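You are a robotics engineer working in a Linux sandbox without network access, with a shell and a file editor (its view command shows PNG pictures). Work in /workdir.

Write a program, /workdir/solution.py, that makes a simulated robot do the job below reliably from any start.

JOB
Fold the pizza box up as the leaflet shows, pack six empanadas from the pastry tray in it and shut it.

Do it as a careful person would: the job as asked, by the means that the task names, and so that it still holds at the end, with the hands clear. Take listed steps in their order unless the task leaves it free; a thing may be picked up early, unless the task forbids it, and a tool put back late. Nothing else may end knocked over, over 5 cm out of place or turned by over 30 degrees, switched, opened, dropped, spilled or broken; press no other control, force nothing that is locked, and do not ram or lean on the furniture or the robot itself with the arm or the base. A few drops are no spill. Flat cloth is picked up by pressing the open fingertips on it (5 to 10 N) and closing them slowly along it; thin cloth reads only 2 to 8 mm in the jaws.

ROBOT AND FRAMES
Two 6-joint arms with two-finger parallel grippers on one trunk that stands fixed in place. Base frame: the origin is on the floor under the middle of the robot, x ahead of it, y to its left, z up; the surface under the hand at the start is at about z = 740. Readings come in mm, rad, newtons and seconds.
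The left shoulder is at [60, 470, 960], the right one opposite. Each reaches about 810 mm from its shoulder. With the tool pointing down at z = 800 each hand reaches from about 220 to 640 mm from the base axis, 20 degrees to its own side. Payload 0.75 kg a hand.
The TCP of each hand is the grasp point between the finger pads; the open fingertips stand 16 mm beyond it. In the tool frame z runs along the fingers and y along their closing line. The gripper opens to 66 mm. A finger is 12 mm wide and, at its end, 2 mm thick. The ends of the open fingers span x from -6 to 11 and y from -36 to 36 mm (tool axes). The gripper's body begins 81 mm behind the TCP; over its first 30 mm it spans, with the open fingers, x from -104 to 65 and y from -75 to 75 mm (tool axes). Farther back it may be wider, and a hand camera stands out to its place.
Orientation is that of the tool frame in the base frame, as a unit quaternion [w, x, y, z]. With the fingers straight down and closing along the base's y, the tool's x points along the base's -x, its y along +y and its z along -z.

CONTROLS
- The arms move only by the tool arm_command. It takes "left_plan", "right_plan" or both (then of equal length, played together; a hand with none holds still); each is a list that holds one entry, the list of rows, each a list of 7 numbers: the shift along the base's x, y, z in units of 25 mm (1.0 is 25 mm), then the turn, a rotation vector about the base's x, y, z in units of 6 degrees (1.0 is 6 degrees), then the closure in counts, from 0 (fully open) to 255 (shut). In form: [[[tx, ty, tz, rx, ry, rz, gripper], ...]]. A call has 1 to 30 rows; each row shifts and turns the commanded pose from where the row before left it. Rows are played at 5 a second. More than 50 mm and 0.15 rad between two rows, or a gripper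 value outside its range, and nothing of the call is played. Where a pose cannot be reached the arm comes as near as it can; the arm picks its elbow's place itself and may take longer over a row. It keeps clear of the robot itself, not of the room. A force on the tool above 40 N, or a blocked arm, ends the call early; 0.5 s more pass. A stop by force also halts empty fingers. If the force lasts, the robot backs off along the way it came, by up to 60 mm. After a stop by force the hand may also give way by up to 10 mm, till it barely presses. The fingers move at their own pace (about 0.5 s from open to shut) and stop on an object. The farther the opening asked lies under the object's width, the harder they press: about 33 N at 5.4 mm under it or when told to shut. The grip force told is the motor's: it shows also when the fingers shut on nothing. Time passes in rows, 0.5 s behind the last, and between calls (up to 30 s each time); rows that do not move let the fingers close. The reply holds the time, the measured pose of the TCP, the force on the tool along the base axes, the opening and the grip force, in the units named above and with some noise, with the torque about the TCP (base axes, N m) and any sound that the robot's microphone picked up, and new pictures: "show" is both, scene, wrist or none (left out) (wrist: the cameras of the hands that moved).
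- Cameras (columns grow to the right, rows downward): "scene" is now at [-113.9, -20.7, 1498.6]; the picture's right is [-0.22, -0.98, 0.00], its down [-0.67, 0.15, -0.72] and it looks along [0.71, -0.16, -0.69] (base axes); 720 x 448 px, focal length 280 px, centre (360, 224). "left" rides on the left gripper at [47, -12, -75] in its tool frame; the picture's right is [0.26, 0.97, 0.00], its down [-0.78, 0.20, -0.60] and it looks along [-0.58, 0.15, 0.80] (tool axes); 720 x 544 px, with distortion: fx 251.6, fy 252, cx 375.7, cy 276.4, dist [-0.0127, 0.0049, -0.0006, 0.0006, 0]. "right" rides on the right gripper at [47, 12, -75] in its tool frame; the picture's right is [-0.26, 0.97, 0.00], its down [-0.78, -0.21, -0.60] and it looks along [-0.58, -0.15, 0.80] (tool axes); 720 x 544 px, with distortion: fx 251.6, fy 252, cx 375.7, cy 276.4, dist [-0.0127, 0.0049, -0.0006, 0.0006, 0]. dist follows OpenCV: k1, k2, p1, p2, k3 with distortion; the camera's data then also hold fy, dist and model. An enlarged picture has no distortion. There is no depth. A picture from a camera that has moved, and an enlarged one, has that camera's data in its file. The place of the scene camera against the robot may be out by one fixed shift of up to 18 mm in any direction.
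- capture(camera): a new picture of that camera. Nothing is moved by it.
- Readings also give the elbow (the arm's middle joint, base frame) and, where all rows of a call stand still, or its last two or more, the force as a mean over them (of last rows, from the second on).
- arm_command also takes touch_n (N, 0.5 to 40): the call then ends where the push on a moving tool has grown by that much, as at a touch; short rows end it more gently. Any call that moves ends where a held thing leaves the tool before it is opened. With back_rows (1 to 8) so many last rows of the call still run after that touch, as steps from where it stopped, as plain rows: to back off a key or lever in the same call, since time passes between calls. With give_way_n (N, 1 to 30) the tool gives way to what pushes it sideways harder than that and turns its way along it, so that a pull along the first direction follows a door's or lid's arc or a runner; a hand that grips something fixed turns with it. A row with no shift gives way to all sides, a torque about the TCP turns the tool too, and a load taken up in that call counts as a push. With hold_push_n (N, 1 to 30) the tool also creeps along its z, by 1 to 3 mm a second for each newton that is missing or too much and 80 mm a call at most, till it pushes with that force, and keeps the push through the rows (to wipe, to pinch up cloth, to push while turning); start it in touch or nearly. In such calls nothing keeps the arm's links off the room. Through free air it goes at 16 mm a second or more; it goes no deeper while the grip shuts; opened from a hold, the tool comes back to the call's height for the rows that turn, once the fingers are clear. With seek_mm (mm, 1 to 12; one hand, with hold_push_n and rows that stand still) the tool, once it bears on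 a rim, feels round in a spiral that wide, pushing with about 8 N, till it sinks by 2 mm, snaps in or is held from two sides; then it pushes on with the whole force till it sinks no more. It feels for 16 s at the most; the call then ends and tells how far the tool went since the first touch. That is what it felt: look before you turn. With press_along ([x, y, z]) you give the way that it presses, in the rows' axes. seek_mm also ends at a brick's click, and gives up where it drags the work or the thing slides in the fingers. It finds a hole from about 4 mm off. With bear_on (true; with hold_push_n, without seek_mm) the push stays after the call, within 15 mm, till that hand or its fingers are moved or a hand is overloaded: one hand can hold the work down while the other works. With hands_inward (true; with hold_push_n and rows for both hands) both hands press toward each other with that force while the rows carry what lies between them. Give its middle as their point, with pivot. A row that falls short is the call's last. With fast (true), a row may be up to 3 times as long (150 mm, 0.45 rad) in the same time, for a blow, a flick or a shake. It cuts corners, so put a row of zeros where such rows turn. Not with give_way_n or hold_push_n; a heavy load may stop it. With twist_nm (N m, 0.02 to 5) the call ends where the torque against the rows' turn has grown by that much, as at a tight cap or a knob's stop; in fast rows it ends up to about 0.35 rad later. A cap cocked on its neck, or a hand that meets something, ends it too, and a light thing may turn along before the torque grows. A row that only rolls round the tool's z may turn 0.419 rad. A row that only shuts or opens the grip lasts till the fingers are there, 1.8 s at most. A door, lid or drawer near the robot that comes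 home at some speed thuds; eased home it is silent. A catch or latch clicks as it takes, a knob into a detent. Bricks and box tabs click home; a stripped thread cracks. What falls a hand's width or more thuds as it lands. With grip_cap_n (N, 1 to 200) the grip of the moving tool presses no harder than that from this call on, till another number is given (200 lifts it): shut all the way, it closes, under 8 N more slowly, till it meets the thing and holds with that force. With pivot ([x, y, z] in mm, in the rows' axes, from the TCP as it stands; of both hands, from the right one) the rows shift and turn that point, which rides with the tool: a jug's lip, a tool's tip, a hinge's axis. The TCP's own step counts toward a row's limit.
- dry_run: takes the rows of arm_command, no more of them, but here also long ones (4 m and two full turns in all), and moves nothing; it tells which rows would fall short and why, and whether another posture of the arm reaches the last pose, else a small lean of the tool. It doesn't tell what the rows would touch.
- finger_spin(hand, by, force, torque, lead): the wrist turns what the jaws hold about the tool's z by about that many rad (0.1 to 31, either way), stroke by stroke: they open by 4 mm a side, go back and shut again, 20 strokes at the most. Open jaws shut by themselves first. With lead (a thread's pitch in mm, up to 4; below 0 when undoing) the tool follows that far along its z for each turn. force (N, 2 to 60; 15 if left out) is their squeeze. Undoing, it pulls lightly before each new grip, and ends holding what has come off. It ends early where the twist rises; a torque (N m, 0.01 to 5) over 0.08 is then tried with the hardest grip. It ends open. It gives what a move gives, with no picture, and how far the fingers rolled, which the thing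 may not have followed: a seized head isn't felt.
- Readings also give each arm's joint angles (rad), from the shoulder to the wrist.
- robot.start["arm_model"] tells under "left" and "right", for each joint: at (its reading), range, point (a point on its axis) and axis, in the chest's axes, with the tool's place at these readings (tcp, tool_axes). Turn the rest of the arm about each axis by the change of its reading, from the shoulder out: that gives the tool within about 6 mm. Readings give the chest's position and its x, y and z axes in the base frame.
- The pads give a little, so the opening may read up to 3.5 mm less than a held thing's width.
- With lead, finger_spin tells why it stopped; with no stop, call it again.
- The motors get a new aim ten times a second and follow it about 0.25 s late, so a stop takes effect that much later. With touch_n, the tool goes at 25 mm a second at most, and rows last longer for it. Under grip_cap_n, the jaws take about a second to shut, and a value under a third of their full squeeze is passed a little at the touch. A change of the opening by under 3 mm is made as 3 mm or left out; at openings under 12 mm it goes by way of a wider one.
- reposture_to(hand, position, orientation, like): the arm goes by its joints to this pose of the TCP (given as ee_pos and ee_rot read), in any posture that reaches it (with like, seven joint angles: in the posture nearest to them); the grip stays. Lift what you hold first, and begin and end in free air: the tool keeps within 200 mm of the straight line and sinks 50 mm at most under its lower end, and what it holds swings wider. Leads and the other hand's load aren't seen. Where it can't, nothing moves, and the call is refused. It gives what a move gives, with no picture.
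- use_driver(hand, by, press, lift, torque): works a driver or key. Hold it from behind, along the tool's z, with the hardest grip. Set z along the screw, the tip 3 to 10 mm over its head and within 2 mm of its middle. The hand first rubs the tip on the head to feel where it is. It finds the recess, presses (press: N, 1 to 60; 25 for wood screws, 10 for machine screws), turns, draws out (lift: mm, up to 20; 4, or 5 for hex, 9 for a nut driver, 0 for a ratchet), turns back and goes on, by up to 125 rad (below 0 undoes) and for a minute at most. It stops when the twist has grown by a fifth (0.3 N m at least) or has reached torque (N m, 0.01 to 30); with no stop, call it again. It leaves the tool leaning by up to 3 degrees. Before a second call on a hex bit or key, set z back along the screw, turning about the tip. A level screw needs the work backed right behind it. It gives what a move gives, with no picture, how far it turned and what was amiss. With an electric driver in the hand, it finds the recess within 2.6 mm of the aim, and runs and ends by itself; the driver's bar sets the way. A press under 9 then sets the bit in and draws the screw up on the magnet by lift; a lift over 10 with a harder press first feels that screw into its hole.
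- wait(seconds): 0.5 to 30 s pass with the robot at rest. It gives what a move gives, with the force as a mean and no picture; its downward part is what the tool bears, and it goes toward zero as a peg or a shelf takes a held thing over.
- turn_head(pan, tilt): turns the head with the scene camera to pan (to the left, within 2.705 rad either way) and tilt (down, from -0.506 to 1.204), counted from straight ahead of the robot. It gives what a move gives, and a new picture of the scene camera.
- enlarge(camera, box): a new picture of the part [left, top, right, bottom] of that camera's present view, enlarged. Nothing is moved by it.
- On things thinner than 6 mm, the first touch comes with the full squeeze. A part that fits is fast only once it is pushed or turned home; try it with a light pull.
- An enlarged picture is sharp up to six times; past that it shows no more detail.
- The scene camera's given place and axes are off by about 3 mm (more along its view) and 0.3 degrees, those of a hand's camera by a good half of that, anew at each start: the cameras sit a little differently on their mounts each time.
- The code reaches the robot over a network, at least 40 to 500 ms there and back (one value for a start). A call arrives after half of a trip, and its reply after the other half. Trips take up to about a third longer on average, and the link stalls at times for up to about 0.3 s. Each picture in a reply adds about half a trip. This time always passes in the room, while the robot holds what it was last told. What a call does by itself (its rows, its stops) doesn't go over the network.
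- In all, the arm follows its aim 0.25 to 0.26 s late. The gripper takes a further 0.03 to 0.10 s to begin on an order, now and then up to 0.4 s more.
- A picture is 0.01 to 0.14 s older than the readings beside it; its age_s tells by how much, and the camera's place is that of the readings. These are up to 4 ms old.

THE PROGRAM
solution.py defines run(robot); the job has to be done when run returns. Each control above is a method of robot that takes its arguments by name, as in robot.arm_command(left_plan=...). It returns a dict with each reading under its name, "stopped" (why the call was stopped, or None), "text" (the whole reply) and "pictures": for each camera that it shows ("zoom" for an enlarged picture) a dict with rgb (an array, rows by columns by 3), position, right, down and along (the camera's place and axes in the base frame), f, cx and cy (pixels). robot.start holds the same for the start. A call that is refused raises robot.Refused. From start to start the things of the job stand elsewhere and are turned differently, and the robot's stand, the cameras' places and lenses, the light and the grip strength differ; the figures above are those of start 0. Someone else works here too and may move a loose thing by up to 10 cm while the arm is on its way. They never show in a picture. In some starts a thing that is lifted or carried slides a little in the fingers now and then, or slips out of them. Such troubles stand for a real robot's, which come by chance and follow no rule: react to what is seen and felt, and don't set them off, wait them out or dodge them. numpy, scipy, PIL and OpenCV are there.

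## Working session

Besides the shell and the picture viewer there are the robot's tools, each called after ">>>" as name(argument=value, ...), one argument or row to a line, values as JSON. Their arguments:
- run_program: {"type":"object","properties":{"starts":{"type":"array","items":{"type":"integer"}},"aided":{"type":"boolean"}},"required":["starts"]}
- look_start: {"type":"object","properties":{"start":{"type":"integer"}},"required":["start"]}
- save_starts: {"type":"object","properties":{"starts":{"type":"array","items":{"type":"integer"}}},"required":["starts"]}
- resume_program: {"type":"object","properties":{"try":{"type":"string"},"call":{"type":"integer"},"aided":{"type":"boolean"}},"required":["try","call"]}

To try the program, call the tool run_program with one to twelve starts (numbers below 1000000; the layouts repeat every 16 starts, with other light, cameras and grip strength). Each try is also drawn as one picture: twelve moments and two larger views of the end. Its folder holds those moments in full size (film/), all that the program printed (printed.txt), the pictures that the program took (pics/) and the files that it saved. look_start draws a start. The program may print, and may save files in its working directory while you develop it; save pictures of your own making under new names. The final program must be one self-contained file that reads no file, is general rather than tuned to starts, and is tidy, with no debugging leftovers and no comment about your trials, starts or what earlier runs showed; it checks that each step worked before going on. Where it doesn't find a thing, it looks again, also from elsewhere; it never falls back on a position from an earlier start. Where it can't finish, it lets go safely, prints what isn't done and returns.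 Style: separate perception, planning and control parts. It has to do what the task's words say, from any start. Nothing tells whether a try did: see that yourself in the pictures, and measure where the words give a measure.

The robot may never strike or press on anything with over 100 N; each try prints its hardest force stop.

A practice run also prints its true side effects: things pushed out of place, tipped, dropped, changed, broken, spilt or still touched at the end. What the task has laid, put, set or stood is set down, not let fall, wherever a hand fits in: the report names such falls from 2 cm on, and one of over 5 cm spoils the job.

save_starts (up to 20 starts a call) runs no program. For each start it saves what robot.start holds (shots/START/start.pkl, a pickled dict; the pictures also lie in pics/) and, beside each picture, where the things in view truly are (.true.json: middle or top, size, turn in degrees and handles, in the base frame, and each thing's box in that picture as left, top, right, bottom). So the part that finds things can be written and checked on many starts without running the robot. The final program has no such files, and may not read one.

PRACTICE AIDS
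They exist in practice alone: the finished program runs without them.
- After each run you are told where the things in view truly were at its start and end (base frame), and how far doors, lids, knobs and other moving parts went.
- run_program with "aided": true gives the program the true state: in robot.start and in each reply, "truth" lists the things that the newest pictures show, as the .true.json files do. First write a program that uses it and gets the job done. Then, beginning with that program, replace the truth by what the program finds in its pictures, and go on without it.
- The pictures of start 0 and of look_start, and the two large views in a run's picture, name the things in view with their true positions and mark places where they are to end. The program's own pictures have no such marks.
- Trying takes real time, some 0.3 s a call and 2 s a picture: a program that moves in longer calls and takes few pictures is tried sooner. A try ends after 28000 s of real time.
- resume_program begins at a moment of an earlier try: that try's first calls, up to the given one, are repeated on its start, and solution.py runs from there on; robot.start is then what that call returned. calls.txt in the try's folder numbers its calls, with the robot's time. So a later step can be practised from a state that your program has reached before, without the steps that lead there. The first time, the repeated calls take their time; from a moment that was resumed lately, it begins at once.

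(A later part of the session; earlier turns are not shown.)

>>> run_program(
  starts=[9,13,11,4,6,0,5,14],
  aided=true,
)

```text
start 9: the program ran to its end; ended at 549 s after 288 calls; force stops 3, the hardest at 53 N; side effects: none; picture: runs/060_start9/film.png
truly, at the start (base frame, mm): pizza box middle [373.0, -314.0, 741.0], turned 172.0 degrees; empanada middle [408.0, 30.0, 758.0], turned -97.0 degrees; pizza box inside top [373.0, -315.0, 743.0], turned 172.0 degrees; empanada middle [414.0, 146.0, 758.0], turned -91.0 degrees; empanada middle [248.0, 155.0, 758.0], turned -89.0 degrees; empanada middle [325.0, 34.0, 758.0], turned -90.0 degrees; empanada middle [331.0, 150.0, 758.0], turned -95.0 degrees; empanada middle [242.0, 39.0, 758.0], turned -96.0 degrees; pastry tray middle [328.0, 92.0, 746.0], turned -93.0 degrees; pizza box front wall middle [392.0, -179.0, 741.0], turned to -0.0 degrees (shut 90.0, open 0.0); pizza box wall top middle [396.0, -151.0, 741.0], turned to -0.0 degrees (shut 90.0, open 0.0); pizza box inner wall middle [400.0, -124.0, 741.0], turned to 0.0 degrees (shut 90.0, open 0.0); pizza box left front ear middle [542.0, -198.0, 741.0], turned to 0.0 degrees (shut 90.0, open 0.0); pizza box left side middle [523.0, -335.0, 741.0], turned to 0.0 degrees (shut 90.0, open 0.0); pizza box right front ear middle [243.0, -157.0, 741.0], turned to 0.0 degrees (shut 90.0, open 0.0); pizza box right side middle [224.0, -293.0, 741.0], turned to 0.0 degrees (shut 90.0, open 0.0)
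truly, at the end (base frame, mm): pizza box middle [422.0, -311.0, 742.0], turned -180.0 degrees; empanada middle [408.0, 30.0, 758.0], turned -97.0 degrees; pizza box inside top [422.0, -313.0, 743.0], turned -180.0 degrees; empanada middle [414.0, 146.0, 758.0], turned -91.0 degrees; empanada middle [248.0, 155.0, 758.0], turned -89.0 degrees; empanada middle [325.0, 34.0, 758.0], turned -90.0 degrees; empanada middle [331.0, 150.0, 758.0], turned -95.0 degrees; empanada middle [242.0, 39.0, 758.0], turned -96.0 degrees; pizza box lid flap middle [424.0, -704.0, 747.0], turned to 17.1 degrees (shut 90.0, open 0.0); pizza box lid middle [423.0, -579.0, 741.0], turned to 0.0 degrees (shut 90.0, open 0.0); pizza box left lid wing middle [564.0, -581.0, 747.0], turned to 15.0 degrees (shut 90.0, open 0.0); pizza box right lid wing middle [282.0, -583.0, 742.0], turned to 0.1 degrees (shut 90.0, open 0.0); pizza box back wall middle [423.0, -448.0, 742.0], turned to 0.0 degrees (shut 90.0, open 0.0); pizza box left back ear middle [573.0, -447.0, 748.0], turned to 0.9 degrees (shut 90.0, open 0.0); pizza box right back ear middle [272.0, -448.0, 744.0], turned to 0.0 degrees (shut 90.0, open 0.0); pizza box left side middle [573.0, -311.0, 747.0], turned to 13.7 degrees (shut 90.0, open 0.0)
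truly, parts that move: pizza box front wall turns from 90 (shut) to 0 (open) degrees: -0 at the start, -0.1 to 0.2 on the way, 0 at the end; pizza box wall top turns from 90 (shut) to 0 (open) degrees: -0 at the start, -0 to 14.8 on the way, 0.2 at the end; pizza box inner wall turns from 90 (shut) to 0 (open) degrees: 0 at the start, -0.4 to 17.4 on the way, 1.9 at the end; pizza box left front ear turns from 90 (shut) to 0 (open) degrees: 0 at the start, -0.1 to 0 on the way, -0.1 at the end; pizza box left side turns from 90 (shut) to 0 (open) degrees: 0 at the start, 0 to 13.8 on the way, 13.7 at the end; pizza box right front ear turns from 90 (shut) to 0 (open) degrees: 0 at the start, 0 to 0 on the way, -0 at the end; pizza box right side turns from 90 (shut) to 0 (open) degrees: 0 at the start, 0 to 5.4 on the way, 4.7 at the end; pizza box back wall turns from 90 (shut) to 0 (open) degrees: -0 at the start, -0.1 to 0.4 on the way, 0 at the end

start 13: the program ran to its end; ended at 692 s after 343 calls; force stops 7, the hardest at 62 N; side effects: none; picture: runs/060_start13/film.png
truly, at the start (base frame, mm): pizza box middle [311.0, -311.0, 741.0], turned -176.0 degrees; empanada middle [258.0, 29.0, 758.0], turned -90.0 degrees; pizza box inside top [311.0, -313.0, 743.0], turned -176.0 degrees; empanada middle [423.0, 37.0, 758.0], turned -91.0 degrees; empanada middle [341.0, 33.0, 758.0], turned -84.0 degrees; empanada middle [335.0, 149.0, 758.0], turned -89.0 degrees; empanada middle [418.0, 153.0, 758.0], turned -85.0 degrees; empanada middle [252.0, 145.0, 758.0], turned -83.0 degrees; pastry tray middle [338.0, 91.0, 746.0], turned -87.0 degrees; pizza box front wall middle [302.0, -175.0, 741.0], turned to -0.0 degrees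 (shut 90.0, open 0.0); pizza box left front ear middle [452.0, -164.0, 741.0], turned to 0.0 degrees (shut 90.0, open 0.0); pizza box wall top middle [300.0, -147.0, 741.0], turned to -0.0 degrees (shut 90.0, open 0.0); pizza box inner wall middle [298.0, -120.0, 741.0], turned to 0.0 degrees (shut 90.0, open 0.0); pizza box left side middle [462.0, -301.0, 741.0], turned to 0.0 degrees (shut 90.0, open 0.0); pizza box leaflet middle [670.0, -224.0, 873.0], turned -94.0 degrees; pizza box right side middle [160.0, -322.0, 741.0], turned to 0.0 degrees (shut 90.0, open 0.0)
truly, at the end (base frame, mm): pizza box middle [425.0, -315.0, 742.0], turned -179.0 degrees; empanada middle [258.0, 29.0, 758.0], turned -90.0 degrees; pizza box inside top [425.0, -317.0, 743.0], turned -179.0 degrees; empanada middle [423.0, 37.0, 758.0], turned -91.0 degrees; empanada middle [341.0, 33.0, 758.0], turned -84.0 degrees; empanada middle [335.0, 149.0, 758.0], turned -89.0 degrees; empanada middle [418.0, 153.0, 758.0], turned -85.0 degrees; empanada middle [252.0, 145.0, 758.0], turned -83.0 degrees; pizza box lid flap middle [435.0, -708.0, 748.0], turned to 19.1 degrees (shut 90.0, open 0.0); pizza box lid middle [432.0, -583.0, 741.0], turned to 0.0 degrees (shut 90.0, open 0.0); pizza box left lid wing middle [573.0, -582.0, 747.0], turned to 15.3 degrees (shut 90.0, open 0.0); pizza box right lid wing middle [291.0, -590.0, 743.0], turned to 5.6 degrees (shut 90.0, open 0.0); pizza box back wall middle [429.0, -452.0, 742.0], turned to -0.0 degrees (shut 90.0, open 0.0); pizza box left back ear middle [580.0, -447.0, 744.0], turned to 0.1 degrees (shut 90.0, open 0.0); pizza box right back ear middle [278.0, -455.0, 745.0], turned to 0.1 degrees (shut 90.0, open 0.0); pizza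 box left side middle [576.0, -312.0, 744.0], turned to 5.7 degrees (shut 90.0, open 0.0)
truly, parts that move: pizza box front wall turns from 90 (shut) to 0 (open) degrees: -0 at the start, -0.1 to 0.2 on the way, 0 at the end; pizza box left front ear turns from 90 (shut) to 0 (open) degrees: 0 at the start, 0 to 0.7 on the way, 0.4 at the end; pizza box wall top turns from 90 (shut) to 0 (open) degrees: -0 at the start, -0 to 17.3 on the way, 1.8 at the end; pizza box inner wall turns from 90 (shut) to 0 (open) degrees: 0 at the start, -0.2 to 15.1 on the way, -0 at the end; pizza box left side turns from 90 (shut) to 0 (open) degrees: 0 at the start, 0 to 5.9 on the way, 5.7 at the end; pizza box right side turns from 90 (shut) to 0 (open) degrees: 0 at the start, -0.1 to 8.3 on the way, 8.3 at the end; pizza box back wall turns from 90 (shut) to 0 (open) degrees: -0 at the start, -0.1 to -0 on the way, -0 at the end; pizza box lid turns from 90 (shut) to 0 (open) degrees: 0 at the start, 0 to 0.1 on the way, 0 at the end

start 11: the program ran to its end; ended at 498 s after 271 calls; force stops 4, the hardest at 41 N; side effects: none; picture: runs/060_start11/film.png
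truly, at the start (base frame, mm): pizza box middle [484.0, -330.0, 741.0], turned 177.0 degrees; empanada middle [588.0, 171.0, 758.0], turned -89.0 degrees; pizza box inside top [484.0, -331.0, 743.0], turned 177.0 degrees; empanada middle [422.0, 175.0, 758.0], turned -87.0 degrees; empanada middle [505.0, 173.0, 758.0], turned -93.0 degrees; empanada middle [502.0, 57.0, 758.0], turned -88.0 degrees; empanada middle [419.0, 59.0, 758.0], turned -94.0 degrees; empanada middle [585.0, 55.0, 758.0], turned -95.0 degrees; pizza box right front ear middle [342.0, -184.0, 741.0], turned to 0.0 degrees (shut 90.0, open 0.0); pizza box front wall middle [492.0, -194.0, 741.0], turned to -0.0 degrees (shut 90.0, open 0.0); pizza box wall top middle [494.0, -166.0, 741.0], turned to -0.0 degrees (shut 90.0, open 0.0); pizza box inner wall middle [496.0, -139.0, 741.0], turned to 0.0 degrees (shut 90.0, open 0.0); pizza box right side middle [334.0, -321.0, 741.0], turned to 0.0 degrees (shut 90.0, open 0.0); pizza box left front ear middle [643.0, -201.0, 741.0], turned to 0.0 degrees (shut 90.0, open 0.0); pizza box right back ear middle [326.0, -456.0, 741.0], turned to 0.0 degrees (shut 90.0, open 0.0); pizza box back wall middle [476.0, -466.0, 741.0], turned to -0.0 degrees (shut 90.0, open 0.0)
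truly, at the end (base frame, mm): pizza box middle [423.0, -327.0, 742.0], turned -180.0 degrees; empanada middle [588.0, 171.0, 758.0], turned -89.0 degrees; pizza box inside top [423.0, -329.0, 743.0], turned -180.0 degrees; empanada middle [422.0, 175.0, 758.0], turned -87.0 degrees; empanada middle [505.0, 173.0, 758.0], turned -93.0 degrees; empanada middle [502.0, 57.0, 758.0], turned -88.0 degrees; empanada middle [419.0, 59.0, 758.0], turned -94.0 degrees; empanada middle [585.0, 55.0, 758.0], turned -95.0 degrees; pizza box lid flap middle [424.0, -720.0, 747.0], turned to 16.0 degrees (shut 90.0, open 0.0); pizza box lid middle [424.0, -594.0, 741.0], turned to 0.0 degrees (shut 90.0, open 0.0); pizza box left lid wing middle [565.0, -597.0, 742.0], turned to 0.1 degrees (shut 90.0, open 0.0); pizza box right lid wing middle [283.0, -598.0, 747.0], turned to 17.3 degrees (shut 90.0, open 0.0); pizza box back wall middle [423.0, -463.0, 741.0], turned to 0.0 degrees (shut 90.0, open 0.0); pizza box left back ear middle [574.0, -462.0, 746.0], turned to 0.0 degrees (shut 90.0, open 0.0); pizza box right back ear middle [272.0, -463.0, 742.0], turned to 0.0 degrees (shut 90.0, open 0.0); pizza box left side middle [573.0, -327.0, 746.0], turned to 11.3 degrees (shut 90.0, open 0.0)
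truly, parts that move: pizza box right front ear turns from 90 (shut) to 0 (open) degrees: 0 at the start, 0 to 1.1 on the way, 1 at the end; pizza box front wall turns from 90 (shut) to 0 (open) degrees: -0 at the start, -0.1 to 0.3 on the way, 0 at the end; pizza box wall top turns from 90 (shut) to 0 (open) degrees: -0 at the start, -0.1 to 12.5 on the way, 0.4 at the end; pizza box inner wall turns from 90 (shut) to 0 (open) degrees: 0 at the start, -0.2 to 19.2 on the way, 2.8 at the end; pizza box right side turns from 90 (shut) to 0 (open) degrees: 0 at the start, -4.8 to 5.3 on the way, 0 at the end; pizza box left front ear turns from 90 (shut) to 0 (open) degrees: 0 at the start, -0.1 to 0 on the way, -0.1 at the end; pizza box right back ear turns from 90 (shut) to 0 (open) degrees: 0 at the start, 0 to 0.1 on the way, 0 at the end; pizza box back wall turns from 90 (shut) to 0 (open) degrees: -0 at the start, -0.2 to 0.1 on the way, 0 at the end

start 4: the program ran to its end; ended at 542 s after 298 calls; force stops 2, the hardest at 56 N; side effects: none; picture: runs/060_start4/film.png
truly, at the start (base frame, mm): pizza box middle [473.0, -325.0, 741.0], turned -169.0 degrees; empanada middle [582.0, 160.0, 758.0], turned -93.0 degrees; pizza box inside top [473.0, -327.0, 743.0], turned -169.0 degrees; empanada middle [500.0, 168.0, 758.0], turned -97.0 degrees; empanada middle [406.0, 60.0, 758.0], turned -98.0 degrees; empanada middle [489.0, 52.0, 758.0], turned -92.0 degrees; empanada middle [571.0, 44.0, 758.0], turned -99.0 degrees; empanada middle [417.0, 176.0, 758.0], turned -91.0 degrees; pizza box wall top middle [440.0, -164.0, 741.0], turned to -0.0 degrees (shut 90.0, open 0.0); pizza box inner wall middle [435.0, -138.0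, 741.0], turned to 0.0 degrees (shut 90.0, open 0.0); pizza box front wall middle [446.0, -192.0, 741.0], turned to -0.0 degrees (shut 90.0, open 0.0); pizza box right front ear middle [298.0, -220.0, 741.0], turned to 0.0 degrees (shut 90.0, open 0.0); pastry tray middle [495.0, 110.0, 746.0], turned -95.0 degrees; pizza box right side middle [324.0, -355.0, 741.0], turned to 0.0 degrees (shut 90.0, open 0.0); pizza box left front ear middle [594.0, -161.0, 741.0], turned to 0.0 degrees (shut 90.0, open 0.0); pizza box left side middle [621.0, -296.0, 741.0], turned to 0.0 degrees (shut 90.0, open 0.0)
truly, at the end (base frame, mm): pizza box middle [415.0, -313.0, 742.0], turned -179.0 degrees; empanada middle [582.0, 160.0, 758.0], turned -93.0 degrees; pizza box inside top [415.0, -315.0, 743.0], turned -179.0 degrees; empanada middle [500.0, 168.0, 758.0], turned -97.0 degrees; empanada middle [406.0, 60.0, 758.0], turned -98.0 degrees; empanada middle [489.0, 52.0, 758.0], turned -92.0 degrees; empanada middle [571.0, 44.0, 758.0], turned -99.0 degrees; empanada middle [417.0, 176.0, 758.0], turned -91.0 degrees; pizza box lid flap middle [420.0, -706.0, 747.0], turned to 16.1 degrees (shut 90.0, open 0.0); pizza box lid middle [418.0, -580.0, 741.0], turned to 0.0 degrees (shut 90.0, open 0.0); pizza box left lid wing middle [560.0, -582.0, 742.0], turned to 0.1 degrees (shut 90.0, open 0.0); pizza box right lid wing middle [278.0, -585.0, 748.0], turned to 17.9 degrees (shut 90.0, open 0.0); pizza box back wall middle [417.0, -449.0, 742.0], turned to -0.0 degrees (shut 90.0, open 0.0); pizza box left back ear middle [567.0, -447.0, 749.0], turned to 0.0 degrees (shut 90.0, open 0.0); pizza box right back ear middle [266.0, -450.0, 746.0], turned to 0.1 degrees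 (shut 90.0, open 0.0); pizza box left side middle [565.0, -311.0, 749.0], turned to 18.4 degrees (shut 90.0, open 0.0)
truly, parts that move: pizza box wall top turns from 90 (shut) to 0 (open) degrees: -0 at the start, -0.1 to 4.7 on the way, 2.4 at the end; pizza box inner wall turns from 90 (shut) to 0 (open) degrees: 0 at the start, -1.3 to 2.5 on the way, -1.1 at the end; pizza box front wall turns from 90 (shut) to 0 (open) degrees: -0 at the start, -0.1 to 0.5 on the way, 0 at the end; pizza box right front ear turns from 90 (shut) to 0 (open) degrees: 0 at the start, -0.1 to 0 on the way, -0.1 at the end; pizza box right side turns from 90 (shut) to 0 (open) degrees: 0 at the start, -4.5 to 32.9 on the way, 10.9 at the end; pizza box left front ear turns from 90 (shut) to 0 (open) degrees: 0 at the start, -0.1 to 0 on the way, -0.1 at the end; pizza box left side turns from 90 (shut) to 0 (open) degrees: 0 at the start, 0 to 46.1 on the way, 18.4 at the end; pizza box right lid wing turns from 90 (shut) to 0 (open) degrees: 0 at the start, -4.7 to 18 on the way, 17.9 at the end

start 6: the program ran to its end; ended at 562 s after 299 calls; force stops 2, the hardest at 40 N; side effects: none; picture: runs/060_start6/film.png
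truly, at the start (base frame, mm): pizza box middle [403.0, -372.0, 741.0], turned -178.0 degrees; empanada middle [327.0, -11.0, 758.0], turned -92.0 degrees; pizza box inside top [403.0, -374.0, 743.0], turned -178.0 degrees; empanada middle [421.0, 96.0, 758.0], turned -93.0 degrees; empanada middle [256.0, 112.0, 758.0], turned -91.0 degrees; empanada middle [410.0, -19.0, 758.0], turned -99.0 degrees; empanada middle [338.0, 104.0, 758.0], turned -97.0 degrees; empanada middle [245.0, -3.0, 758.0], turned -98.0 degrees; pastry tray middle [333.0, 46.0, 746.0], turned -95.0 degrees; pizza box front wall middle [398.0, -236.0, 741.0], turned to -0.0 degrees (shut 90.0, open 0.0); pizza box wall top middle [397.0, -208.0, 741.0], turned to -0.0 degrees (shut 90.0, open 0.0); pizza box inner wall middle [396.0, -181.0, 741.0], turned to 0.0 degrees (shut 90.0, open 0.0); pizza box right side middle [251.0, -378.0, 741.0], turned to 0.0 degrees (shut 90.0, open 0.0); pizza box left side middle [554.0, -367.0, 741.0], turned to 0.0 degrees (shut 90.0, open 0.0); pizza box back wall middle [407.0, -508.0, 741.0], turned to -0.0 degrees (shut 90.0, open 0.0); pizza box right front ear middle [247.0, -240.0, 741.0], turned to 0.0 degrees (shut 90.0, open 0.0)
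truly, at the end (base frame, mm): pizza box middle [423.0, -304.0, 742.0], turned 179.0 degrees; empanada middle [327.0, -11.0, 758.0], turned -92.0 degrees; pizza box inside top [423.0, -306.0, 743.0], turned 179.0 degrees; empanada middle [421.0, 96.0, 758.0], turned -93.0 degrees; empanada middle [256.0, 112.0, 758.0], turned -91.0 degrees; empanada middle [410.0, -19.0, 758.0], turned -99.0 degrees; empanada middle [338.0, 104.0, 758.0], turned -97.0 degrees; empanada middle [245.0, -3.0, 758.0], turned -98.0 degrees; pizza box lid flap middle [416.0, -697.0, 747.0], turned to 16.2 degrees (shut 90.0, open 0.0); pizza box lid middle [418.0, -571.0, 741.0], turned to 0.0 degrees (shut 90.0, open 0.0); pizza box left lid wing middle [560.0, -577.0, 742.0], turned to 0.1 degrees (shut 90.0, open 0.0); pizza box right lid wing middle [277.0, -572.0, 742.0], turned to 0.1 degrees (shut 90.0, open 0.0); pizza box back wall middle [421.0, -440.0, 742.0], turned to -0.0 degrees (shut 90.0, open 0.0); pizza box left back ear middle [572.0, -443.0, 742.0], turned to 0.1 degrees (shut 90.0, open 0.0); pizza box right back ear middle [270.0, -437.0, 745.0], turned to 0.1 degrees (shut 90.0, open 0.0); pizza box left side middle [575.0, -307.0, 742.0], turned to 0.3 degrees (shut 90.0, open 0.0)
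truly, parts that move: pizza box front wall turns from 90 (shut) to 0 (open) degrees: -0 at the start, -0.1 to 0.3 on the way, 0 at the end; pizza box wall top turns from 90 (shut) to 0 (open) degrees: -0 at the start, -0 to 2.6 on the way, 0.3 at the end; pizza box inner wall turns from 90 (shut) to 0 (open) degrees: 0 at the start, -0.2 to 2.2 on the way, -0.2 at the end; pizza box right side turns from 90 (shut) to 0 (open) degrees: 0 at the start, -0.1 to 12.5 on the way, 8.1 at the end; pizza box left side turns from 90 (shut) to 0 (open) degrees: 0 at the start, 0 to 5.1 on the way, 0.3 at the end; pizza box back wall turns from 90 (shut) to 0 (open) degrees: -0 at the start, -0 to -0 on the way, -0 at the end; pizza box right front ear turns from 90 (shut) to 0 (open) degrees: 0 at the start, 0 to 0.6 on the way, 0.5 at the end; pizza box left front ear turns from 90 (shut) to 0 (open) degrees: 0 at the start, 0 to 0.1 on the way, 0 at the end

start 0: the program ran to its end; ended at 599 s after 310 calls; force stops 1, the hardest at 46 N; side effects: none; picture: runs/060_start0/film.png
truly, at the start (base frame, mm): pizza box middle [445.0, -273.0, 741.0], turned -159.0 degrees; empanada middle [450.0, 221.0, 758.0], turned -95.0 degrees; pizza box inside top [445.0, -274.0, 743.0], turned -159.0 degrees; empanada middle [360.0, 110.0, 758.0], turned -96.0 degrees; empanada middle [443.0, 105.0, 758.0], turned -90.0 degrees; empanada middle [367.0, 226.0, 758.0], turned -89.0 degrees; empanada middle [526.0, 100.0, 758.0], turned -97.0 degrees; empanada middle [533.0, 216.0, 758.0], turned -91.0 degrees; pastry tray middle [447.0, 163.0, 746.0], turned -93.0 degrees; pizza box right front ear middle [254.0, -200.0, 741.0], turned to 0.0 degrees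 (shut 90.0, open 0.0); pizza box inner wall middle [375.0, -95.0, 741.0], turned to 0.0 degrees (shut 90.0, open 0.0); pizza box wall top middle [385.0, -120.0, 741.0], turned to -0.0 degrees (shut 90.0, open 0.0); pizza box front wall middle [395.0, -146.0, 741.0], turned to -0.0 degrees (shut 90.0, open 0.0); pizza box right side middle [304.0, -328.0, 741.0], turned to 0.0 degrees (shut 90.0, open 0.0); pizza box left front ear middle [535.0, -90.0, 741.0], turned to 0.0 degrees (shut 90.0, open 0.0)
truly, at the end (base frame, mm): pizza box middle [441.0, -313.0, 742.0], turned -178.0 degrees; empanada middle [450.0, 221.0, 758.0], turned -95.0 degrees; pizza box inside top [441.0, -314.0, 743.0], turned -178.0 degrees; empanada middle [360.0, 110.0, 758.0], turned -96.0 degrees; empanada middle [443.0, 105.0, 758.0], turned -90.0 degrees; empanada middle [367.0, 226.0, 758.0], turned -89.0 degrees; empanada middle [526.0, 100.0, 758.0], turned -97.0 degrees; empanada middle [533.0, 216.0, 758.0], turned -91.0 degrees; pizza box lid flap middle [452.0, -706.0, 748.0], turned to 17.3 degrees (shut 90.0, open 0.0); pizza box lid middle [449.0, -580.0, 741.0], turned to 0.0 degrees (shut 90.0, open 0.0); pizza box right lid wing middle [308.0, -587.0, 745.0], turned to 11.5 degrees (shut 90.0, open 0.0); pizza box left lid wing middle [589.0, -579.0, 747.0], turned to 15.6 degrees (shut 90.0, open 0.0); pizza box back wall middle [445.0, -449.0, 742.0], turned to -0.0 degrees (shut 90.0, open 0.0); pizza box right back ear middle [294.0, -453.0, 742.0], turned to 0.2 degrees (shut 90.0, open 0.0); pizza box left back ear middle [596.0, -444.0, 745.0], turned to 0.0 degrees (shut 90.0, open 0.0); pizza box right side middle [290.0, -317.0, 742.0], turned to 1.8 degrees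 (shut 90.0, open 0.0)
truly, parts that move: pizza box right front ear turns from 90 (shut) to 0 (open) degrees: 0 at the start, 0 to 1 on the way, 0.9 at the end; pizza box inner wall turns from 90 (shut) to 0 (open) degrees: 0 at the start, 0 to 23.4 on the way, 5.8 at the end; pizza box wall top turns from 90 (shut) to 0 (open) degrees: -0 at the start, -0 to 14.4 on the way, 0.3 at the end; pizza box front wall turns from 90 (shut) to 0 (open) degrees: -0 at the start, -0.1 to 0.1 on the way, 0 at the end; pizza box right side turns from 90 (shut) to 0 (open) degrees: 0 at the start, -0.1 to 5.4 on the way, 1.8 at the end; pizza box left front ear turns from 90 (shut) to 0 (open) degrees: 0 at the start, 0 to 0 on the way, -0 at the end; pizza box right lid wing turns from 90 (shut) to 0 (open) degrees: 0 at the start, 0 to 13.1 on the way, 11.5 at the end; pizza box right back ear turns from 90 (shut) to 0 (open) degrees: 0 at the start, 0 to 0.2 on the way, 0.2 at the end

start 5: the program ran to its end; ended at 509 s after 271 calls; force stops 3, the hardest at 45 N; side effects: none; picture: runs/060_start5/film.png
truly, at the start (base frame, mm): pizza box middle [397.0, -354.0, 741.0], turned 180.0 degrees; empanada middle [448.0, -16.0, 758.0], turned -89.0 degrees; pizza box inside top [397.0, -356.0, 743.0], turned 180.0 degrees; empanada middle [531.0, -18.0, 758.0], turned -96.0 degrees; empanada middle [368.0, 103.0, 758.0], turned -88.0 degrees; empanada middle [365.0, -13.0, 758.0], turned -95.0 degrees; empanada middle [534.0, 98.0, 758.0], turned -90.0 degrees; empanada middle [451.0, 100.0, 758.0], turned -94.0 degrees; pizza box front wall middle [397.0, -218.0, 741.0], turned to -0.0 degrees (shut 90.0, open 0.0); pizza box wall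 top middle [397.0, -190.0, 741.0], turned to -0.0 degrees (shut 90.0, open 0.0); pizza box inner wall middle [397.0, -163.0, 741.0], turned to 0.0 degrees (shut 90.0, open 0.0); pizza box right front ear middle [246.0, -216.0, 741.0], turned to 0.0 degrees (shut 90.0, open 0.0); pizza box right side middle [245.0, -354.0, 741.0], turned to 0.0 degrees (shut 90.0, open 0.0); pizza box left front ear middle [548.0, -217.0, 741.0], turned to 0.0 degrees (shut 90.0, open 0.0); pizza box left side middle [548.0, -354.0, 741.0], turned to 0.0 degrees (shut 90.0, open 0.0); pastry tray middle [450.0, 42.0, 746.0], turned -92.0 degrees
truly, at the end (base frame, mm): pizza box middle [416.0, -328.0, 742.0], turned -178.0 degrees; empanada middle [448.0, -16.0, 758.0], turned -89.0 degrees; pizza box inside top [416.0, -329.0, 743.0], turned -178.0 degrees; empanada middle [531.0, -18.0, 758.0], turned -96.0 degrees; empanada middle [368.0, 103.0, 758.0], turned -88.0 degrees; empanada middle [365.0, -13.0, 758.0], turned -95.0 degrees; empanada middle [534.0, 98.0, 758.0], turned -90.0 degrees; empanada middle [451.0, 100.0, 758.0], turned -94.0 degrees; pizza box lid flap middle [430.0, -720.0, 748.0], turned to 19.8 degrees (shut 90.0, open 0.0); pizza box lid middle [425.0, -595.0, 741.0], turned to 0.0 degrees (shut 90.0, open 0.0); pizza box left lid wing middle [567.0, -593.0, 742.0], turned to 0.1 degrees (shut 90.0, open 0.0); pizza box right lid wing middle [284.0, -603.0, 742.0], turned to 0.1 degrees (shut 90.0, open 0.0); pizza box back wall middle [421.0, -464.0, 742.0], turned to -0.0 degrees (shut 90.0, open 0.0); pizza box left back ear middle [571.0, -458.0, 746.0], turned to 0.9 degrees (shut 90.0, open 0.0); pizza box right back ear middle [270.0, -469.0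, 742.0], turned to 0.2 degrees (shut 90.0, open 0.0); pizza box left side middle [566.0, -322.0, 746.0], turned to 10.7 degrees (shut 90.0, open 0.0)
truly, parts that move: pizza box front wall turns from 90 (shut) to 0 (open) degrees: -0 at the start, -0.1 to 0.2 on the way, 0 at the end; pizza box wall top turns from 90 (shut) to 0 (open) degrees: -0 at the start, -0 to 22 on the way, 5.1 at the end; pizza box inner wall turns from 90 (shut) to 0 (open) degrees: 0 at the start, -1.4 to 14.8 on the way, -1.2 at the end; pizza box right front ear turns from 90 (shut) to 0 (open) degrees: 0 at the start, 0 to 1.3 on the way, 1.1 at the end; pizza box right side turns from 90 (shut) to 0 (open) degrees: 0 at the start, -0.1 to 5 on the way, 0.5 at the end; pizza box left front ear turns from 90 (shut) to 0 (open) degrees: 0 at the start, 0 to 0 on the way, 0 at the end; pizza box left side turns from 90 (shut) to 0 (open) degrees: 0 at the start, 0 to 32.3 on the way, 10.7 at the end; pizza box lid turns from 90 (shut) to 0 (open) degrees: 0 at the start, 0 to 0 on the way, 0 at the end

start 14: the program ran to its end; ended at 587 s after 305 calls; force stops 1, the hardest at 44 N; side effects: none; picture: runs/060_start14/film.png
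truly, at the start (base frame, mm): pizza box middle [383.0, -276.0, 741.0], turned 173.0 degrees; empanada middle [395.0, 81.0, 758.0], turned -105.0 degrees; pizza box inside top [383.0, -278.0, 743.0], turned 173.0 degrees; empanada middle [255.0, 228.0, 758.0], turned -97.0 degrees; empanada middle [337.0, 211.0, 758.0], turned -103.0 degrees; empanada middle [232.0, 114.0, 758.0], turned -104.0 degrees; empanada middle [314.0, 98.0, 758.0], turned -98.0 degrees; empanada middle [418.0, 195.0, 758.0], turned -99.0 degrees; pastry tray middle [326.0, 154.0, 746.0], turned -101.0 degrees; pizza box front wall middle [399.0, -141.0, 741.0], turned to -0.0 degrees (shut 90.0, open 0.0); pizza box wall top middle [402.0, -113.0, 741.0], turned to -0.0 degrees (shut 90.0, open 0.0); pizza box right front ear middle [249.0, -122.0, 741.0], turned to 0.0 degrees (shut 90.0, open 0.0); pizza box inner wall middle [406.0, -86.0, 741.0], turned to 0.0 degrees (shut 90.0, open 0.0); pizza box right side middle [233.0, -259.0, 741.0], turned to 0.0 degrees (shut 90.0, open 0.0); pizza box left front ear middle [549.0, -157.0, 741.0], turned to 0.0 degrees (shut 90.0, open 0.0); pizza box left side middle [534.0, -294.0, 741.0], turned to 0.0 degrees (shut 90.0, open 0.0)
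truly, at the end (base frame, mm): pizza box middle [425.0, -317.0, 742.0], turned -179.0 degrees; empanada middle [395.0, 81.0, 758.0], turned -105.0 degrees; pizza box inside top [425.0, -319.0, 743.0], turned -179.0 degrees; empanada middle [255.0, 228.0, 758.0], turned -97.0 degrees; empanada middle [337.0, 211.0, 758.0], turned -103.0 degrees; empanada middle [232.0, 114.0, 758.0], turned -104.0 degrees; empanada middle [314.0, 98.0, 758.0], turned -98.0 degrees; empanada middle [418.0, 195.0, 758.0], turned -99.0 degrees; pizza box lid flap middle [429.0, -710.0, 747.0], turned to 17.2 degrees (shut 90.0, open 0.0); pizza box lid middle [428.0, -585.0, 741.0], turned to 0.0 degrees (shut 90.0, open 0.0); pizza box left lid wing middle [569.0, -586.0, 746.0], turned to 14.1 degrees (shut 90.0, open 0.0); pizza box right lid wing middle [287.0, -590.0, 746.0], turned to 13.4 degrees (shut 90.0, open 0.0); pizza box back wall middle [426.0, -454.0, 742.0], turned to -0.0 degrees (shut 90.0, open 0.0); pizza box left back ear middle [577.0, -451.0, 747.0], turned to 0.0 degrees (shut 90.0, open 0.0); pizza box right back ear middle [276.0, -455.0, 748.0], turned to 0.1 degrees (shut 90.0, open 0.0); pizza box left side middle [575.0, -316.0, 747.0], turned to 12.7 degrees (shut 90.0, open 0.0)
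truly, parts that move: pizza box front wall turns from 90 (shut) to 0 (open) degrees: -0 at the start, -0.1 to 0.1 on the way, 0 at the end; pizza box wall top turns from 90 (shut) to 0 (open) degrees: -0 at the start, -0 to 13.8 on the way, 0.3 at the end; pizza box right front ear turns from 90 (shut) to 0 (open) degrees: 0 at the start, 0 to 0 on the way, 0 at the end; pizza box inner wall turns from 90 (shut) to 0 (open) degrees: 0 at the start, 0 to 25.2 on the way, 6.4 at the end; pizza box right side turns from 90 (shut) to 0 (open) degrees: 0 at the start, 0 to 38.8 on the way, 15.6 at the end; pizza box left front ear turns from 90 (shut) to 0 (open) degrees: 0 at the start, -0.1 to 0 on the way, -0.1 at the end; pizza box left side turns from 90 (shut) to 0 (open) degrees: 0 at the start, 0 to 31.4 on the way, 12.7 at the end; pizza box back wall turns from 90 (shut) to 0 (open) degrees: -0 at the start, -0.1 to -0 on the way, -0 at the end
```

```bash
cd /workdir; for d in runs/060_*; do grep '^T ' $d/out.txt | sed "s/^T /${d##*start} /"; done | sort -k2,2 -s | cut -c1-130; grep -h -E "END|FAIL|Trace|BL " runs/060_*/out.txt; for d in runs/060_*; do grep placed $d/out.txt | awk '{printf "%s ",$NF}'; echo; done
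```

```text
0 base       f   a0 0 F17,17,12 lvl 4.2 dx -0.8,-2.7 g62,44/57 n0 phi 9/46  rest 9.2 #296
0 base       f   a0 10 F16,18,11 lvl 3.9 dx -0.4,-6.2 g62,45/56 n3 phi 41/54  rest 17.3 #307
11 base       wt  a0 0 F11,19,16 lvl 5.5 dx -4.2,-3.3 g58,45/58 n0 phi 0/34  rest 0.3 #157
11 base       wt  a0 0 F18,17,17 lvl 5.7 dx -3.0,-3.2 g59,45/59 n0 phi 0/35  rest 0.3 #167
11 base       wt  a0 0 F10,17,13 lvl 5.3 dx -5.1,-4.8 g57,49/57 n12 phi 12/34  rest 0.4 #179
13 base       f   a0 0 F14,21,13 lvl 2.4 dx -0.5,-4.7 g63,46/57 n0 phi 13/46  rest 13.3 #330
13 base       f   a0 13 F17,18,14 lvl 1.8 dx -0.6,-7.1 g62,44/55 n4 phi 45/58  rest 19.1 #340
14 base       f   a0 0 F16,17,14 lvl 3.9 dx 0.6,-2.6 g62,44/57 n0 phi 6/46  rest 6.5 #290
14 base       f   a0 6 F13,17,12 lvl 3.4 dx -1.7,-4.5 g60,43/56 n0 phi 17/53  rest 17.2 #302
4 base       wt  a0 0 F12,19,16 lvl 4.8 dx -2.7,-6.2 g59,47/59 n0 phi 0/35  rest 0.3 #164
4 base       wt  a0 1 F18,24,15 lvl 4.1 dx 0.1,-3.3 g61,49/60 n0 phi 2/36  rest 2.2 #174
4 base       wt  a0 1 F15,22,15 lvl 4.4 dx -1.2,-5.6 g61,48/60 n0 phi 2/37  rest 2.4 #184
5 base       fw  a0 0 F14,18,20 lvl 6.3 dx -6.7,-3.8 g55,40/53 n0 phi 0/43  rest 0.1 #181
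5 base       fw  a0 3 F16,18,21 lvl 5.4 dx -5.6,-3.0 g58,41/53 n0 phi 0/47  rest 0.1 #191
5 base       fw  a0 3 F16,19,18 lvl 5.1 dx -0.2,-1.9 g62,44/56 n0 phi 0/51  rest 0.1 #201
6 base       wt  a0 0 F14,18,13 lvl 5.2 dx -1.3,-4.9 g60,48/60 n0 phi 0/35  rest 0.3 #158
6 base       wt  a0 0 F17,21,18 lvl 4.8 dx -2.9,-4.5 g59,45/59 n0 phi 0/35  rest 0.2 #168
6 base       wt  a0 0 F14,17,13 lvl 4.5 dx -1.8,-4.8 g60,47/60 n0 phi 0/35  rest 0.3 #178
9 base       nw  a0 0 F12,20,18 lvl 4.1 dx -3.4,-8.8 g60,43/56 n0 phi 0/46  rest 0.1 #232
9 base       nw  a0 0 F12,21,19 lvl 3.8 dx -3.0,-5.8 g60,44/56 n0 phi 0/46  rest 0.1 #242
9 base       nw  a0 0 F10,20,16 lvl 4.0 dx -3.3,-5.7 g60,44/56 n0 phi 0/46  rest 0.1 #252
0 fast       ns  a0 0 F16,16,11 lvl 4.2 dx -0.3,-5.2 g64,47/59 n0 phi 0/38  rest 0.0 #133
0 fast       ns  a0 0 F-4,29,15 lvl 4.6 dx -5.6,-3.3 g58,46/56 n0 phi 2/36  rest 1.8 #148
0 fast       ns  a0 2 F16,17,9 lvl 7.3 dx -14.0,-11.1 g50,37/49 n0 phi 2/33  rest 1.6 #162
11 fast       nw  a0 0 F8,18,14 lvl 4.1 dx -1.6,-9.0 g62,44/57 n0 phi 17/47  rest 17.3 #233
13 fast       ns  a0 0 F19,36,15 lvl 1.5 dx -3.0,-7.2 g60,45/58 n0 phi 0/37  rest 0.1 #156
13 fast       ns  a0 0 F-4,24,13 lvl 2.0 dx -8.5,-9.4 g54,41/53 n0 phi 2/34  rest 2.1 #171
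13 fast       ns  a0 2 F-4,31,15 lvl 1.1 dx -7.1,-4.4 g56,42/55 n0 phi 8/36  rest 8.3 #186
14 fast       ns  a0 0 F12,17,15 lvl 4.2 dx -4.0,-8.4 g59,46/57 n0 phi 1/37  rest 0.9 #147
14 fast       ns  a0 1 F15,16,12 lvl 4.0 dx -0.7,-6.3 g62,46/59 n0 phi 12/39  rest 12.3 #159
14 fast       ns  a0 11 F14,22,20 lvl 3.9 dx -2.7,-9.0 g59,47/57 n4 phi 39/47  rest 15.7 #169
4 fast       nw  a0 0 F8,17,13 lvl 3.4 dx -2.5,-4.9 g51,44/56 n0 phi -1/46  rest -1.4 #240
4 fast       nw  a0 0 F8,20,13 lvl 3.0 dx -3.0,-6.9 g60,43/56 n0 phi 1/46  rest 0.7 #250
4 fast       nw  a0 0 F13,20,15 lvl 3.2 dx -0.1,-7.1 g62,45/57 n0 phi 18/47  rest 18.0 #262
5 fast       f   a0 0 F17,20,19 lvl 5.6 dx -2.4,-3.4 g62,43/57 n0 phi 0/45  rest 0.4 #248
5 fast       f   a0 1 F22,18,13 lvl 5.5 dx -0.9,-2.6 g62,44/57 n0 phi 4/47  rest 3.9 #258
5 fast       f   a0 4 F20,22,14 lvl 5.7 dx -1.1,-4.7 g60,46/56 n6 phi 41/50  rest 19.8 #268
6 fast       nw  a0 0 F-4,24,10 lvl 3.9 dx -3.9,-5.3 g59,42/55 n0 phi 0/45  rest 0.1 #238
6 fast       nw  a0 0 F-4,24,13 lvl 4.6 dx -3.4,-6.5 g61,42/56 n0 phi 0/46  rest 0.1 #253
6 fast       nw  a0 0 F16,21,18 lvl 3.6 dx -2.3,-6.2 g60,43/56 n0 phi 0/46  rest 0.1 #263
9 fast       fs  a0 0 F20,16,13 lvl 5.7 dx -2.3,-2.4 g59,45/59 n0 phi 1/38  rest 0.8 #82
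9 fast       fs  a0 1 F12,21,19 lvl 5.1 dx -0.8,-2.8 g60,45/59 n0 phi 7/39  rest 7.1 #92
9 fast       fs  a0 7 F18,18,14 lvl 5.4 dx -3.9,-5.4 g58,44/57 n0 phi 13/44  rest 11.9 #102
0 lat        fw  a0 0 F16,22,26 lvl 4.4 dx -0.8,2.3 g61,42/57 n0 phi 8/47  rest 7.7 #232
0 lat        fw  a0 11 F16,23,24 lvl 3.9 dx 0.9,0.3 g62,45/55 n7 phi 40/56  rest 15.6 #242
11 lat        fs  a0 0 F18,23,22 lvl 4.6 dx -1.4,-1.1 g60,45/59 n0 phi 4/38  rest 4.5 #77
11 lat        fs  a0 4 F11,21,5 lvl 4.3 dx -0.2,-1.4 g61,56/59 n6 phi 9/43 STOP rest 6.9 #87
11 lat        fs  a0 6 F12,27,0 lvl 4.8 dx -0.7,1.5 g60,53/58 n0 phi 11/45 STOP rest 11.3 #97
13 lat        fw  a0 0 F17,24,29 lvl 1.3 dx -1.9,2.1 g60,42/57 n0 phi 7/47  rest 6.9 #261
13 lat        fw  a0 11 F14,21,22 lvl 0.9 dx -1.4,0.4 g60,46/55 n9 phi 40/57  rest 15.3 #273
14 lat        fw  a0 0 F12,22,27 lvl 3.9 dx -1.8,0.1 g60,42/57 n0 phi 14/47  rest 14.2 #228
4 lat        fs  a0 0 F15,23,23 lvl 5.3 dx -2.2,-1.0 g59,44/59 n0 phi 6/38  rest 6.4 #76
4 lat        fs  a0 6 F17,23,21 lvl 4.1 dx -1.2,2.3 g59,50/58 n7 phi 38/44  rest 13.8 #86
4 lat        fs  a0 13 F17,25,22 lvl 4.1 dx -0.2,0.9 g59,48/58 n7 phi 46/50  rest 18.4 #96
5 lat        ns  a0 0 F-4,0,0 lvl 4.7 dx -5.0,-1.5 g65,65/56 n0 phi 0/36 STOP rest 0.0 #99
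5 lat        ns  a0 0 F16,24,8 lvl 4.8 dx -2.9,-4.4 g60,58/58 n0 phi 1/38 STOP rest 0.9 #109
5 lat        ns  a0 1 F-3,6,6 lvl 4.5 dx -4.6,-1.5 g58,58/57 n7 phi 0/37 STOP rest 0.6 #122
6 lat        fs  a0 0 F9,22,24 lvl 4.7 dx -0.1,1.9 g60,47/59 n0 phi 0/38  rest 0.1 #63
6 lat        fs  a0 0 F11,23,22 lvl 4.2 dx -0.3,0.2 g60,46/59 n0 phi 0/38  rest 0.3 #73
6 lat        fs  a0 0 F18,24,25 lvl 4.6 dx -1.5,1.8 g59,46/59 n0 phi 0/38  rest 0.3 #83
9 lat        wt  a0 0 F20,26,23 lvl 5.3 dx -0.5,-3.0 g60,46/60 n0 phi 0/35  rest 0.6 #162
9 lat        wt  a0 0 F15,26,21 lvl 4.8 dx -0.5,-2.5 g60,51/60 n10 phi 15/35  rest 0.4 #172
9 lat        wt  a0 1 F13,23,22 lvl 4.9 dx -0.6,-2.1 g59,46/60 n0 phi 0/37  rest 0.2 #182
0 slow       fs  a0 0 F17,18,16 lvl 5.3 dx -1.3,-1.3 g60,48/59 n0 phi 0/38  rest 0.0 #83
0 slow       fs  a0 0 F19,18,16 lvl 5.4 dx -2.5,-2.4 g59,46/58 n0 phi 3/38  rest 2.6 #94
0 slow       fs  a0 2 F18,22,20 lvl 3.9 dx -1.7,-4.1 g60,45/59 n0 phi 7/41  rest 7.1 #105
11 slow       fw  a0 0 F12,18,17 lvl 3.9 dx -1.3,-2.1 g61,45/57 n0 phi 0/47  rest 0.0 #199
11 slow       fw  a0 1 F14,18,15 lvl 3.7 dx -0.1,-1.0 g61,43/57 n0 phi 0/48  rest 0.1 #209
11 slow       fw  a0 1 F13,19,20 lvl 4.0 dx -2.7,-2.5 g60,43/56 n0 phi 0/48  rest 0.1 #219
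13 slow       fs  a0 0 F6,16,0 lvl 2.6 dx -1.5,-3.9 g60,52/59 n0 phi 0/38 STOP rest 0.1 #88
13 slow       fs  a0 0 F15,22,14 lvl 1.2 dx 0.6,-2.5 g62,46/59 n0 phi 6/38  rest 5.9 #99
13 slow       fs  a0 6 F22,17,18 lvl 3.6 dx -9.5,-2.4 g51,40/52 n0 phi 4/39  rest 4.4 #109
14 slow       fs  a0 0 F17,20,15 lvl 4.1 dx -1.6,-2.8 g60,47/59 n0 phi 6/38  rest 5.6 #70
14 slow       fs  a0 5 F15,17,14 lvl 4.0 dx -1.7,-2.9 g58,46/58 n0 phi 7/44  rest 7.2 #84
14 slow       fs  a0 7 F15,20,14 lvl 3.6 dx 0.7,-2.5 g62,48/58 n3 phi 31/46  rest 10.6 #94
4 slow       fw  a0 0 F10,19,20 lvl 4.1 dx -1.2,-2.1 g60,46/57 n0 phi 0/47  rest 0.1 #204
4 slow       fw  a0 1 F13,18,17 lvl 4.2 dx -3.1,-2.9 g59,44/55 n0 phi 0/47  rest 0.1 #214
4 slow       fw  a0 2 F12,18,16 lvl 4.2 dx -3.6,-3.5 g59,41/55 n0 phi 0/47  rest 0.1 #224
5 slow       nw  a0 0 F16,18,14 lvl 5.1 dx -2.4,-7.2 g61,43/56 n0 phi 0/46  rest 0.1 #215
5 slow       nw  a0 0 F15,19,16 lvl 4.6 dx -2.0,-5.2 g60,45/57 n0 phi 0/47  rest 0.1 #225
5 slow       nw  a0 0 F15,27,14 lvl 4.8 dx -2.0,-5.0 g61,46/57 n0 phi 0/47  rest 0.1 #235
6 slow       fw  a0 0 F16,18,16 lvl 3.3 dx -1.2,-2.1 g61,46/57 n0 phi 0/47  rest 0.1 #198
6 slow       fw  a0 3 F17,17,16 lvl 3.6 dx -2.1,-2.7 g59,42/56 n0 phi 0/49  rest 0.1 #209
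6 slow       fw  a0 3 F14,18,16 lvl 3.6 dx -1.5,-3.0 g61,43/56 n0 phi 0/50  rest 0.1 #219
9 slow       f   a0 0 F10,18,16 lvl 4.6 dx -0.2,-2.6 g62,47/57 n0 phi 4/46  rest 3.8 #265
9 slow       f   a0 4 F17,20,12 lvl 3.7 dx -0.1,-5.7 g62,44/56 n0 phi 11/50  rest 11.3 #275
9 slow       f   a0 11 F13,20,13 lvl 3.5 dx 1.3,-7.0 g63,45/55 n4 phi 43/56  rest 17.1 #285
0 strong     wt  a0 0 F17,23,20 lvl 5.2 dx -3.9,-5.7 g58,50/58 n12 phi 12/34  rest 0.3 #188
0 strong     wt  a0 3 F16,20,17 lvl 4.4 dx -1.0,-3.7 g59,50/60 n7 phi 14/39  rest 0.2 #202
0 strong     wt  a0 4 F16,19,18 lvl 4.5 dx 0.3,-4.3 g61,50/60 n8 phi 14/40  rest 0.3 #212
11 strong     f   a0 0 F17,23,18 lvl 6.4 dx -5.2,-3.8 g57,41/54 n0 phi 6/43  rest 6.0 #258
11 strong     f   a0 6 F20,23,20 lvl 5.8 dx -4.4,-5.9 g58,44/54 n6 phi 40/51  rest 16.0 #268
13 strong     wt  a0 0 F12,25,21 lvl 2.6 dx -1.1,-4.2 g60,48/60 n0 phi 0/35  rest 0.8 #213
13 strong     wt  a0 0 F18,23,19 lvl 2.6 dx -2.5,-7.0 g59,45/59 n0 phi 0/35  rest 0.0 #224
13 strong     wt  a0 0 F16,24,20 lvl 2.7 dx -0.7,-4.1 g61,51/60 n8 phi 17/36  rest 1.8 #235
14 strong     wt  a0 0 F17,29,24 lvl 4.6 dx -3.1,-5.9 g58,49/59 n9 phi 12/35  rest 0.2 #188
14 strong     wt  a0 3 F10,26,19 lvl 4.4 dx -0.1,-4.7 g61,50/60 n6 phi 14/38  rest 0.2 #198
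14 strong     wt  a0 4 F10,25,19 lvl 3.9 dx -0.8,-5.7 g59,51/60 n9 phi 14/40  rest 0.3 #208
4 strong     f   a0 0 F18,27,21 lvl 4.1 dx -1.8,-2.0 g51,43/57 n0 phi 0/46  rest 0.5 #275
4 strong     f   a0 1 F18,26,21 lvl 4.0 dx -0.9,-5.1 g61,45/57 n0 phi 10/47  rest 9.6 #285
4 strong     f   a0 10 F10,25,20 lvl 3.8 dx 1.5,-6.2 g64,45/56 n5 phi 42/54  rest 16.1 #295
5 strong     fs  a0 0 F17,23,24 lvl 5.6 dx -3.1,-0.2 g49,44/58 n0 phi 0/37  rest 0.1 #57
5 strong     fs  a0 0 F17,24,24 lvl 4.9 dx -1.3,-1.5 g60,46/59 n0 phi 6/39  rest 5.8 #67
5 strong     fs  a0 6 F18,28,20 lvl 5.2 dx -0.7,-2.6 g60,48/58 n5 phi 32/45  rest 10.7 #77
6 strong     f   a0 0 F12,20,16 lvl 4.6 dx -0.7,-5.1 g61,46/57 n0 phi 3/46  rest 2.6 #276
6 strong     f   a0 3 F13,24,20 lvl 4.5 dx -1.5,-5.9 g60,43/57 n0 phi 9/49  rest 8.7 #286
6 strong     f   a0 9 F19,24,21 lvl 4.3 dx 0.3,-7.2 g62,45/56 n4 phi 42/53  rest 16.2 #296
9 strong     ns  a0 0 F11,29,11 lvl 3.9 dx -3.7,-2.8 g59,57/57 n0 phi 1/37 STOP rest 0.7 #121
9 strong     ns  a0 0 F19,37,23 lvl 3.9 dx -3.3,-8.9 g60,45/58 n0 phi 0/37  rest 0.5 #133
9 strong     ns  a0 0 F23,30,9 lvl 3.7 dx -3.3,-7.4 g59,51/58 n0 phi 5/37 STOP rest 4.7 #143
0 strongslow nw  a0 0 F10,28,22 lvl 3.7 dx -3.5,-7.1 g61,41/56 n0 phi 0/46  rest 0.1 #262
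0 strongslow nw  a0 0 F11,30,25 lvl 3.6 dx -2.8,-6.5 g60,45/56 n0 phi 8/46  rest 8.1 #272
0 strongslow nw  a0 5 F15,29,25 lvl 3.8 dx -2.4,-10.2 g60,44/55 n0 phi 12/52  rest 11.5 #282
11 strongslow ns  a0 0 F7,23,0 lvl 4.1 dx 0.0,-4.9 g63,56/59 n0 phi 1/38 STOP rest 1.3 #116
11 strongslow ns  a0 2 F24,8,8 lvl 4.3 dx -1.0,-1.0 g61,61/59 n8 phi 2/40 STOP rest 1.4 #124
11 strongslow ns  a0 2 F16,25,19 lvl 6.0 dx -5.4,-2.8 g50,45/56 n0 phi 0/38  rest 0.0 #138
13 strongslow nw  a0 0 F22,11,11 lvl 1.5 dx -5.0,-1.5 g59,59/54 n9 phi 0/44 STOP rest 1.0 #303
13 strongslow nw  a0 0 F17,25,23 lvl 1.8 dx -3.8,-8.3 g60,44/55 n0 phi 6/45  rest 5.6 #317
14 strongslow nw  a0 0 F-3,34,25 lvl 3.4 dx -5.8,-4.9 g61,43/54 n0 phi 0/44  rest 0.1 #247
14 strongslow nw  a0 0 F-3,33,22 lvl 4.0 dx -4.9,-4.8 g58,43/54 n0 phi 5/44  rest 4.8 #262
14 strongslow nw  a0 1 F-4,29,23 lvl 6.4 dx -10.5,-11.6 g56,42/50 n9 phi 37/41  rest 13.4 #277
4 strongslow ns  a0 0 F-4,1,1 lvl 4.1 dx -7.3,-1.5 g65,65/54 n0 phi -0/35 STOP rest 0.1 #125
4 strongslow ns  a0 1 F14,30,20 lvl 4.4 dx -1.3,-4.8 g61,47/59 n0 phi 4/39  rest 4.3 #135
4 strongslow ns  a0 5 F14,29,26 lvl 4.5 dx -2.0,-8.1 g60,49/58 n5 phi 33/43  rest 10.9 #145
5 strongslow wt  a0 0 F12,26,21 lvl 4.7 dx -0.7,-4.5 g60,52/60 n10 phi 19/35  rest 2.6 #141
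5 strongslow wt  a0 2 F12,23,17 lvl 5.3 dx -0.6,-5.9 g61,51/60 n8 phi 20/37  rest 3.8 #151
5 strongslow wt  a0 3 F16,27,18 lvl 4.9 dx 0.5,-5.6 g60,52/60 n9 phi 22/39  rest 5.1 #161
6 strongslow ns  a0 0 F-2,34,21 lvl 4.4 dx -4.8,-4.7 g59,43/57 n0 phi 6/36  rest 6.1 #119
6 strongslow ns  a0 5 F29,33,4 lvl 4.6 dx -4.7,-6.1 g57,53/56 n0 phi 8/42 STOP rest 7.5 #129
6 strongslow ns  a0 6 F17,29,1 lvl 4.3 dx -3.4,-9.9 g60,48/57 n1 phi 10/44 STOP rest 8.2 #139
9 strongslow fw  a0 0 F17,23,20 lvl 5.0 dx -0.7,-1.4 g61,46/57 n0 phi 5/47  rest 5.2 #202
9 strongslow fw  a0 10 F15,22,18 lvl 4.1 dx -0.2,-2.0 g62,47/55 n7 phi 40/55  rest 15.0 #212
END real 818 cpu 54
END real 669 cpu 50
BL the right hand was stopped
END real 891 cpu 60
END real 798 cpu 53
END real 747 cpu 53
END real 714 cpu 48
END real 766 cpu 51
END real 768 cpu 53
30 13 13 6 7 
25 6 6 6 12 
36 30 13 12 7 
18 36 6 6 
24 12 6 6 
6 6 6 6 
12 18 6 6 
30 6 6 6 7 
```

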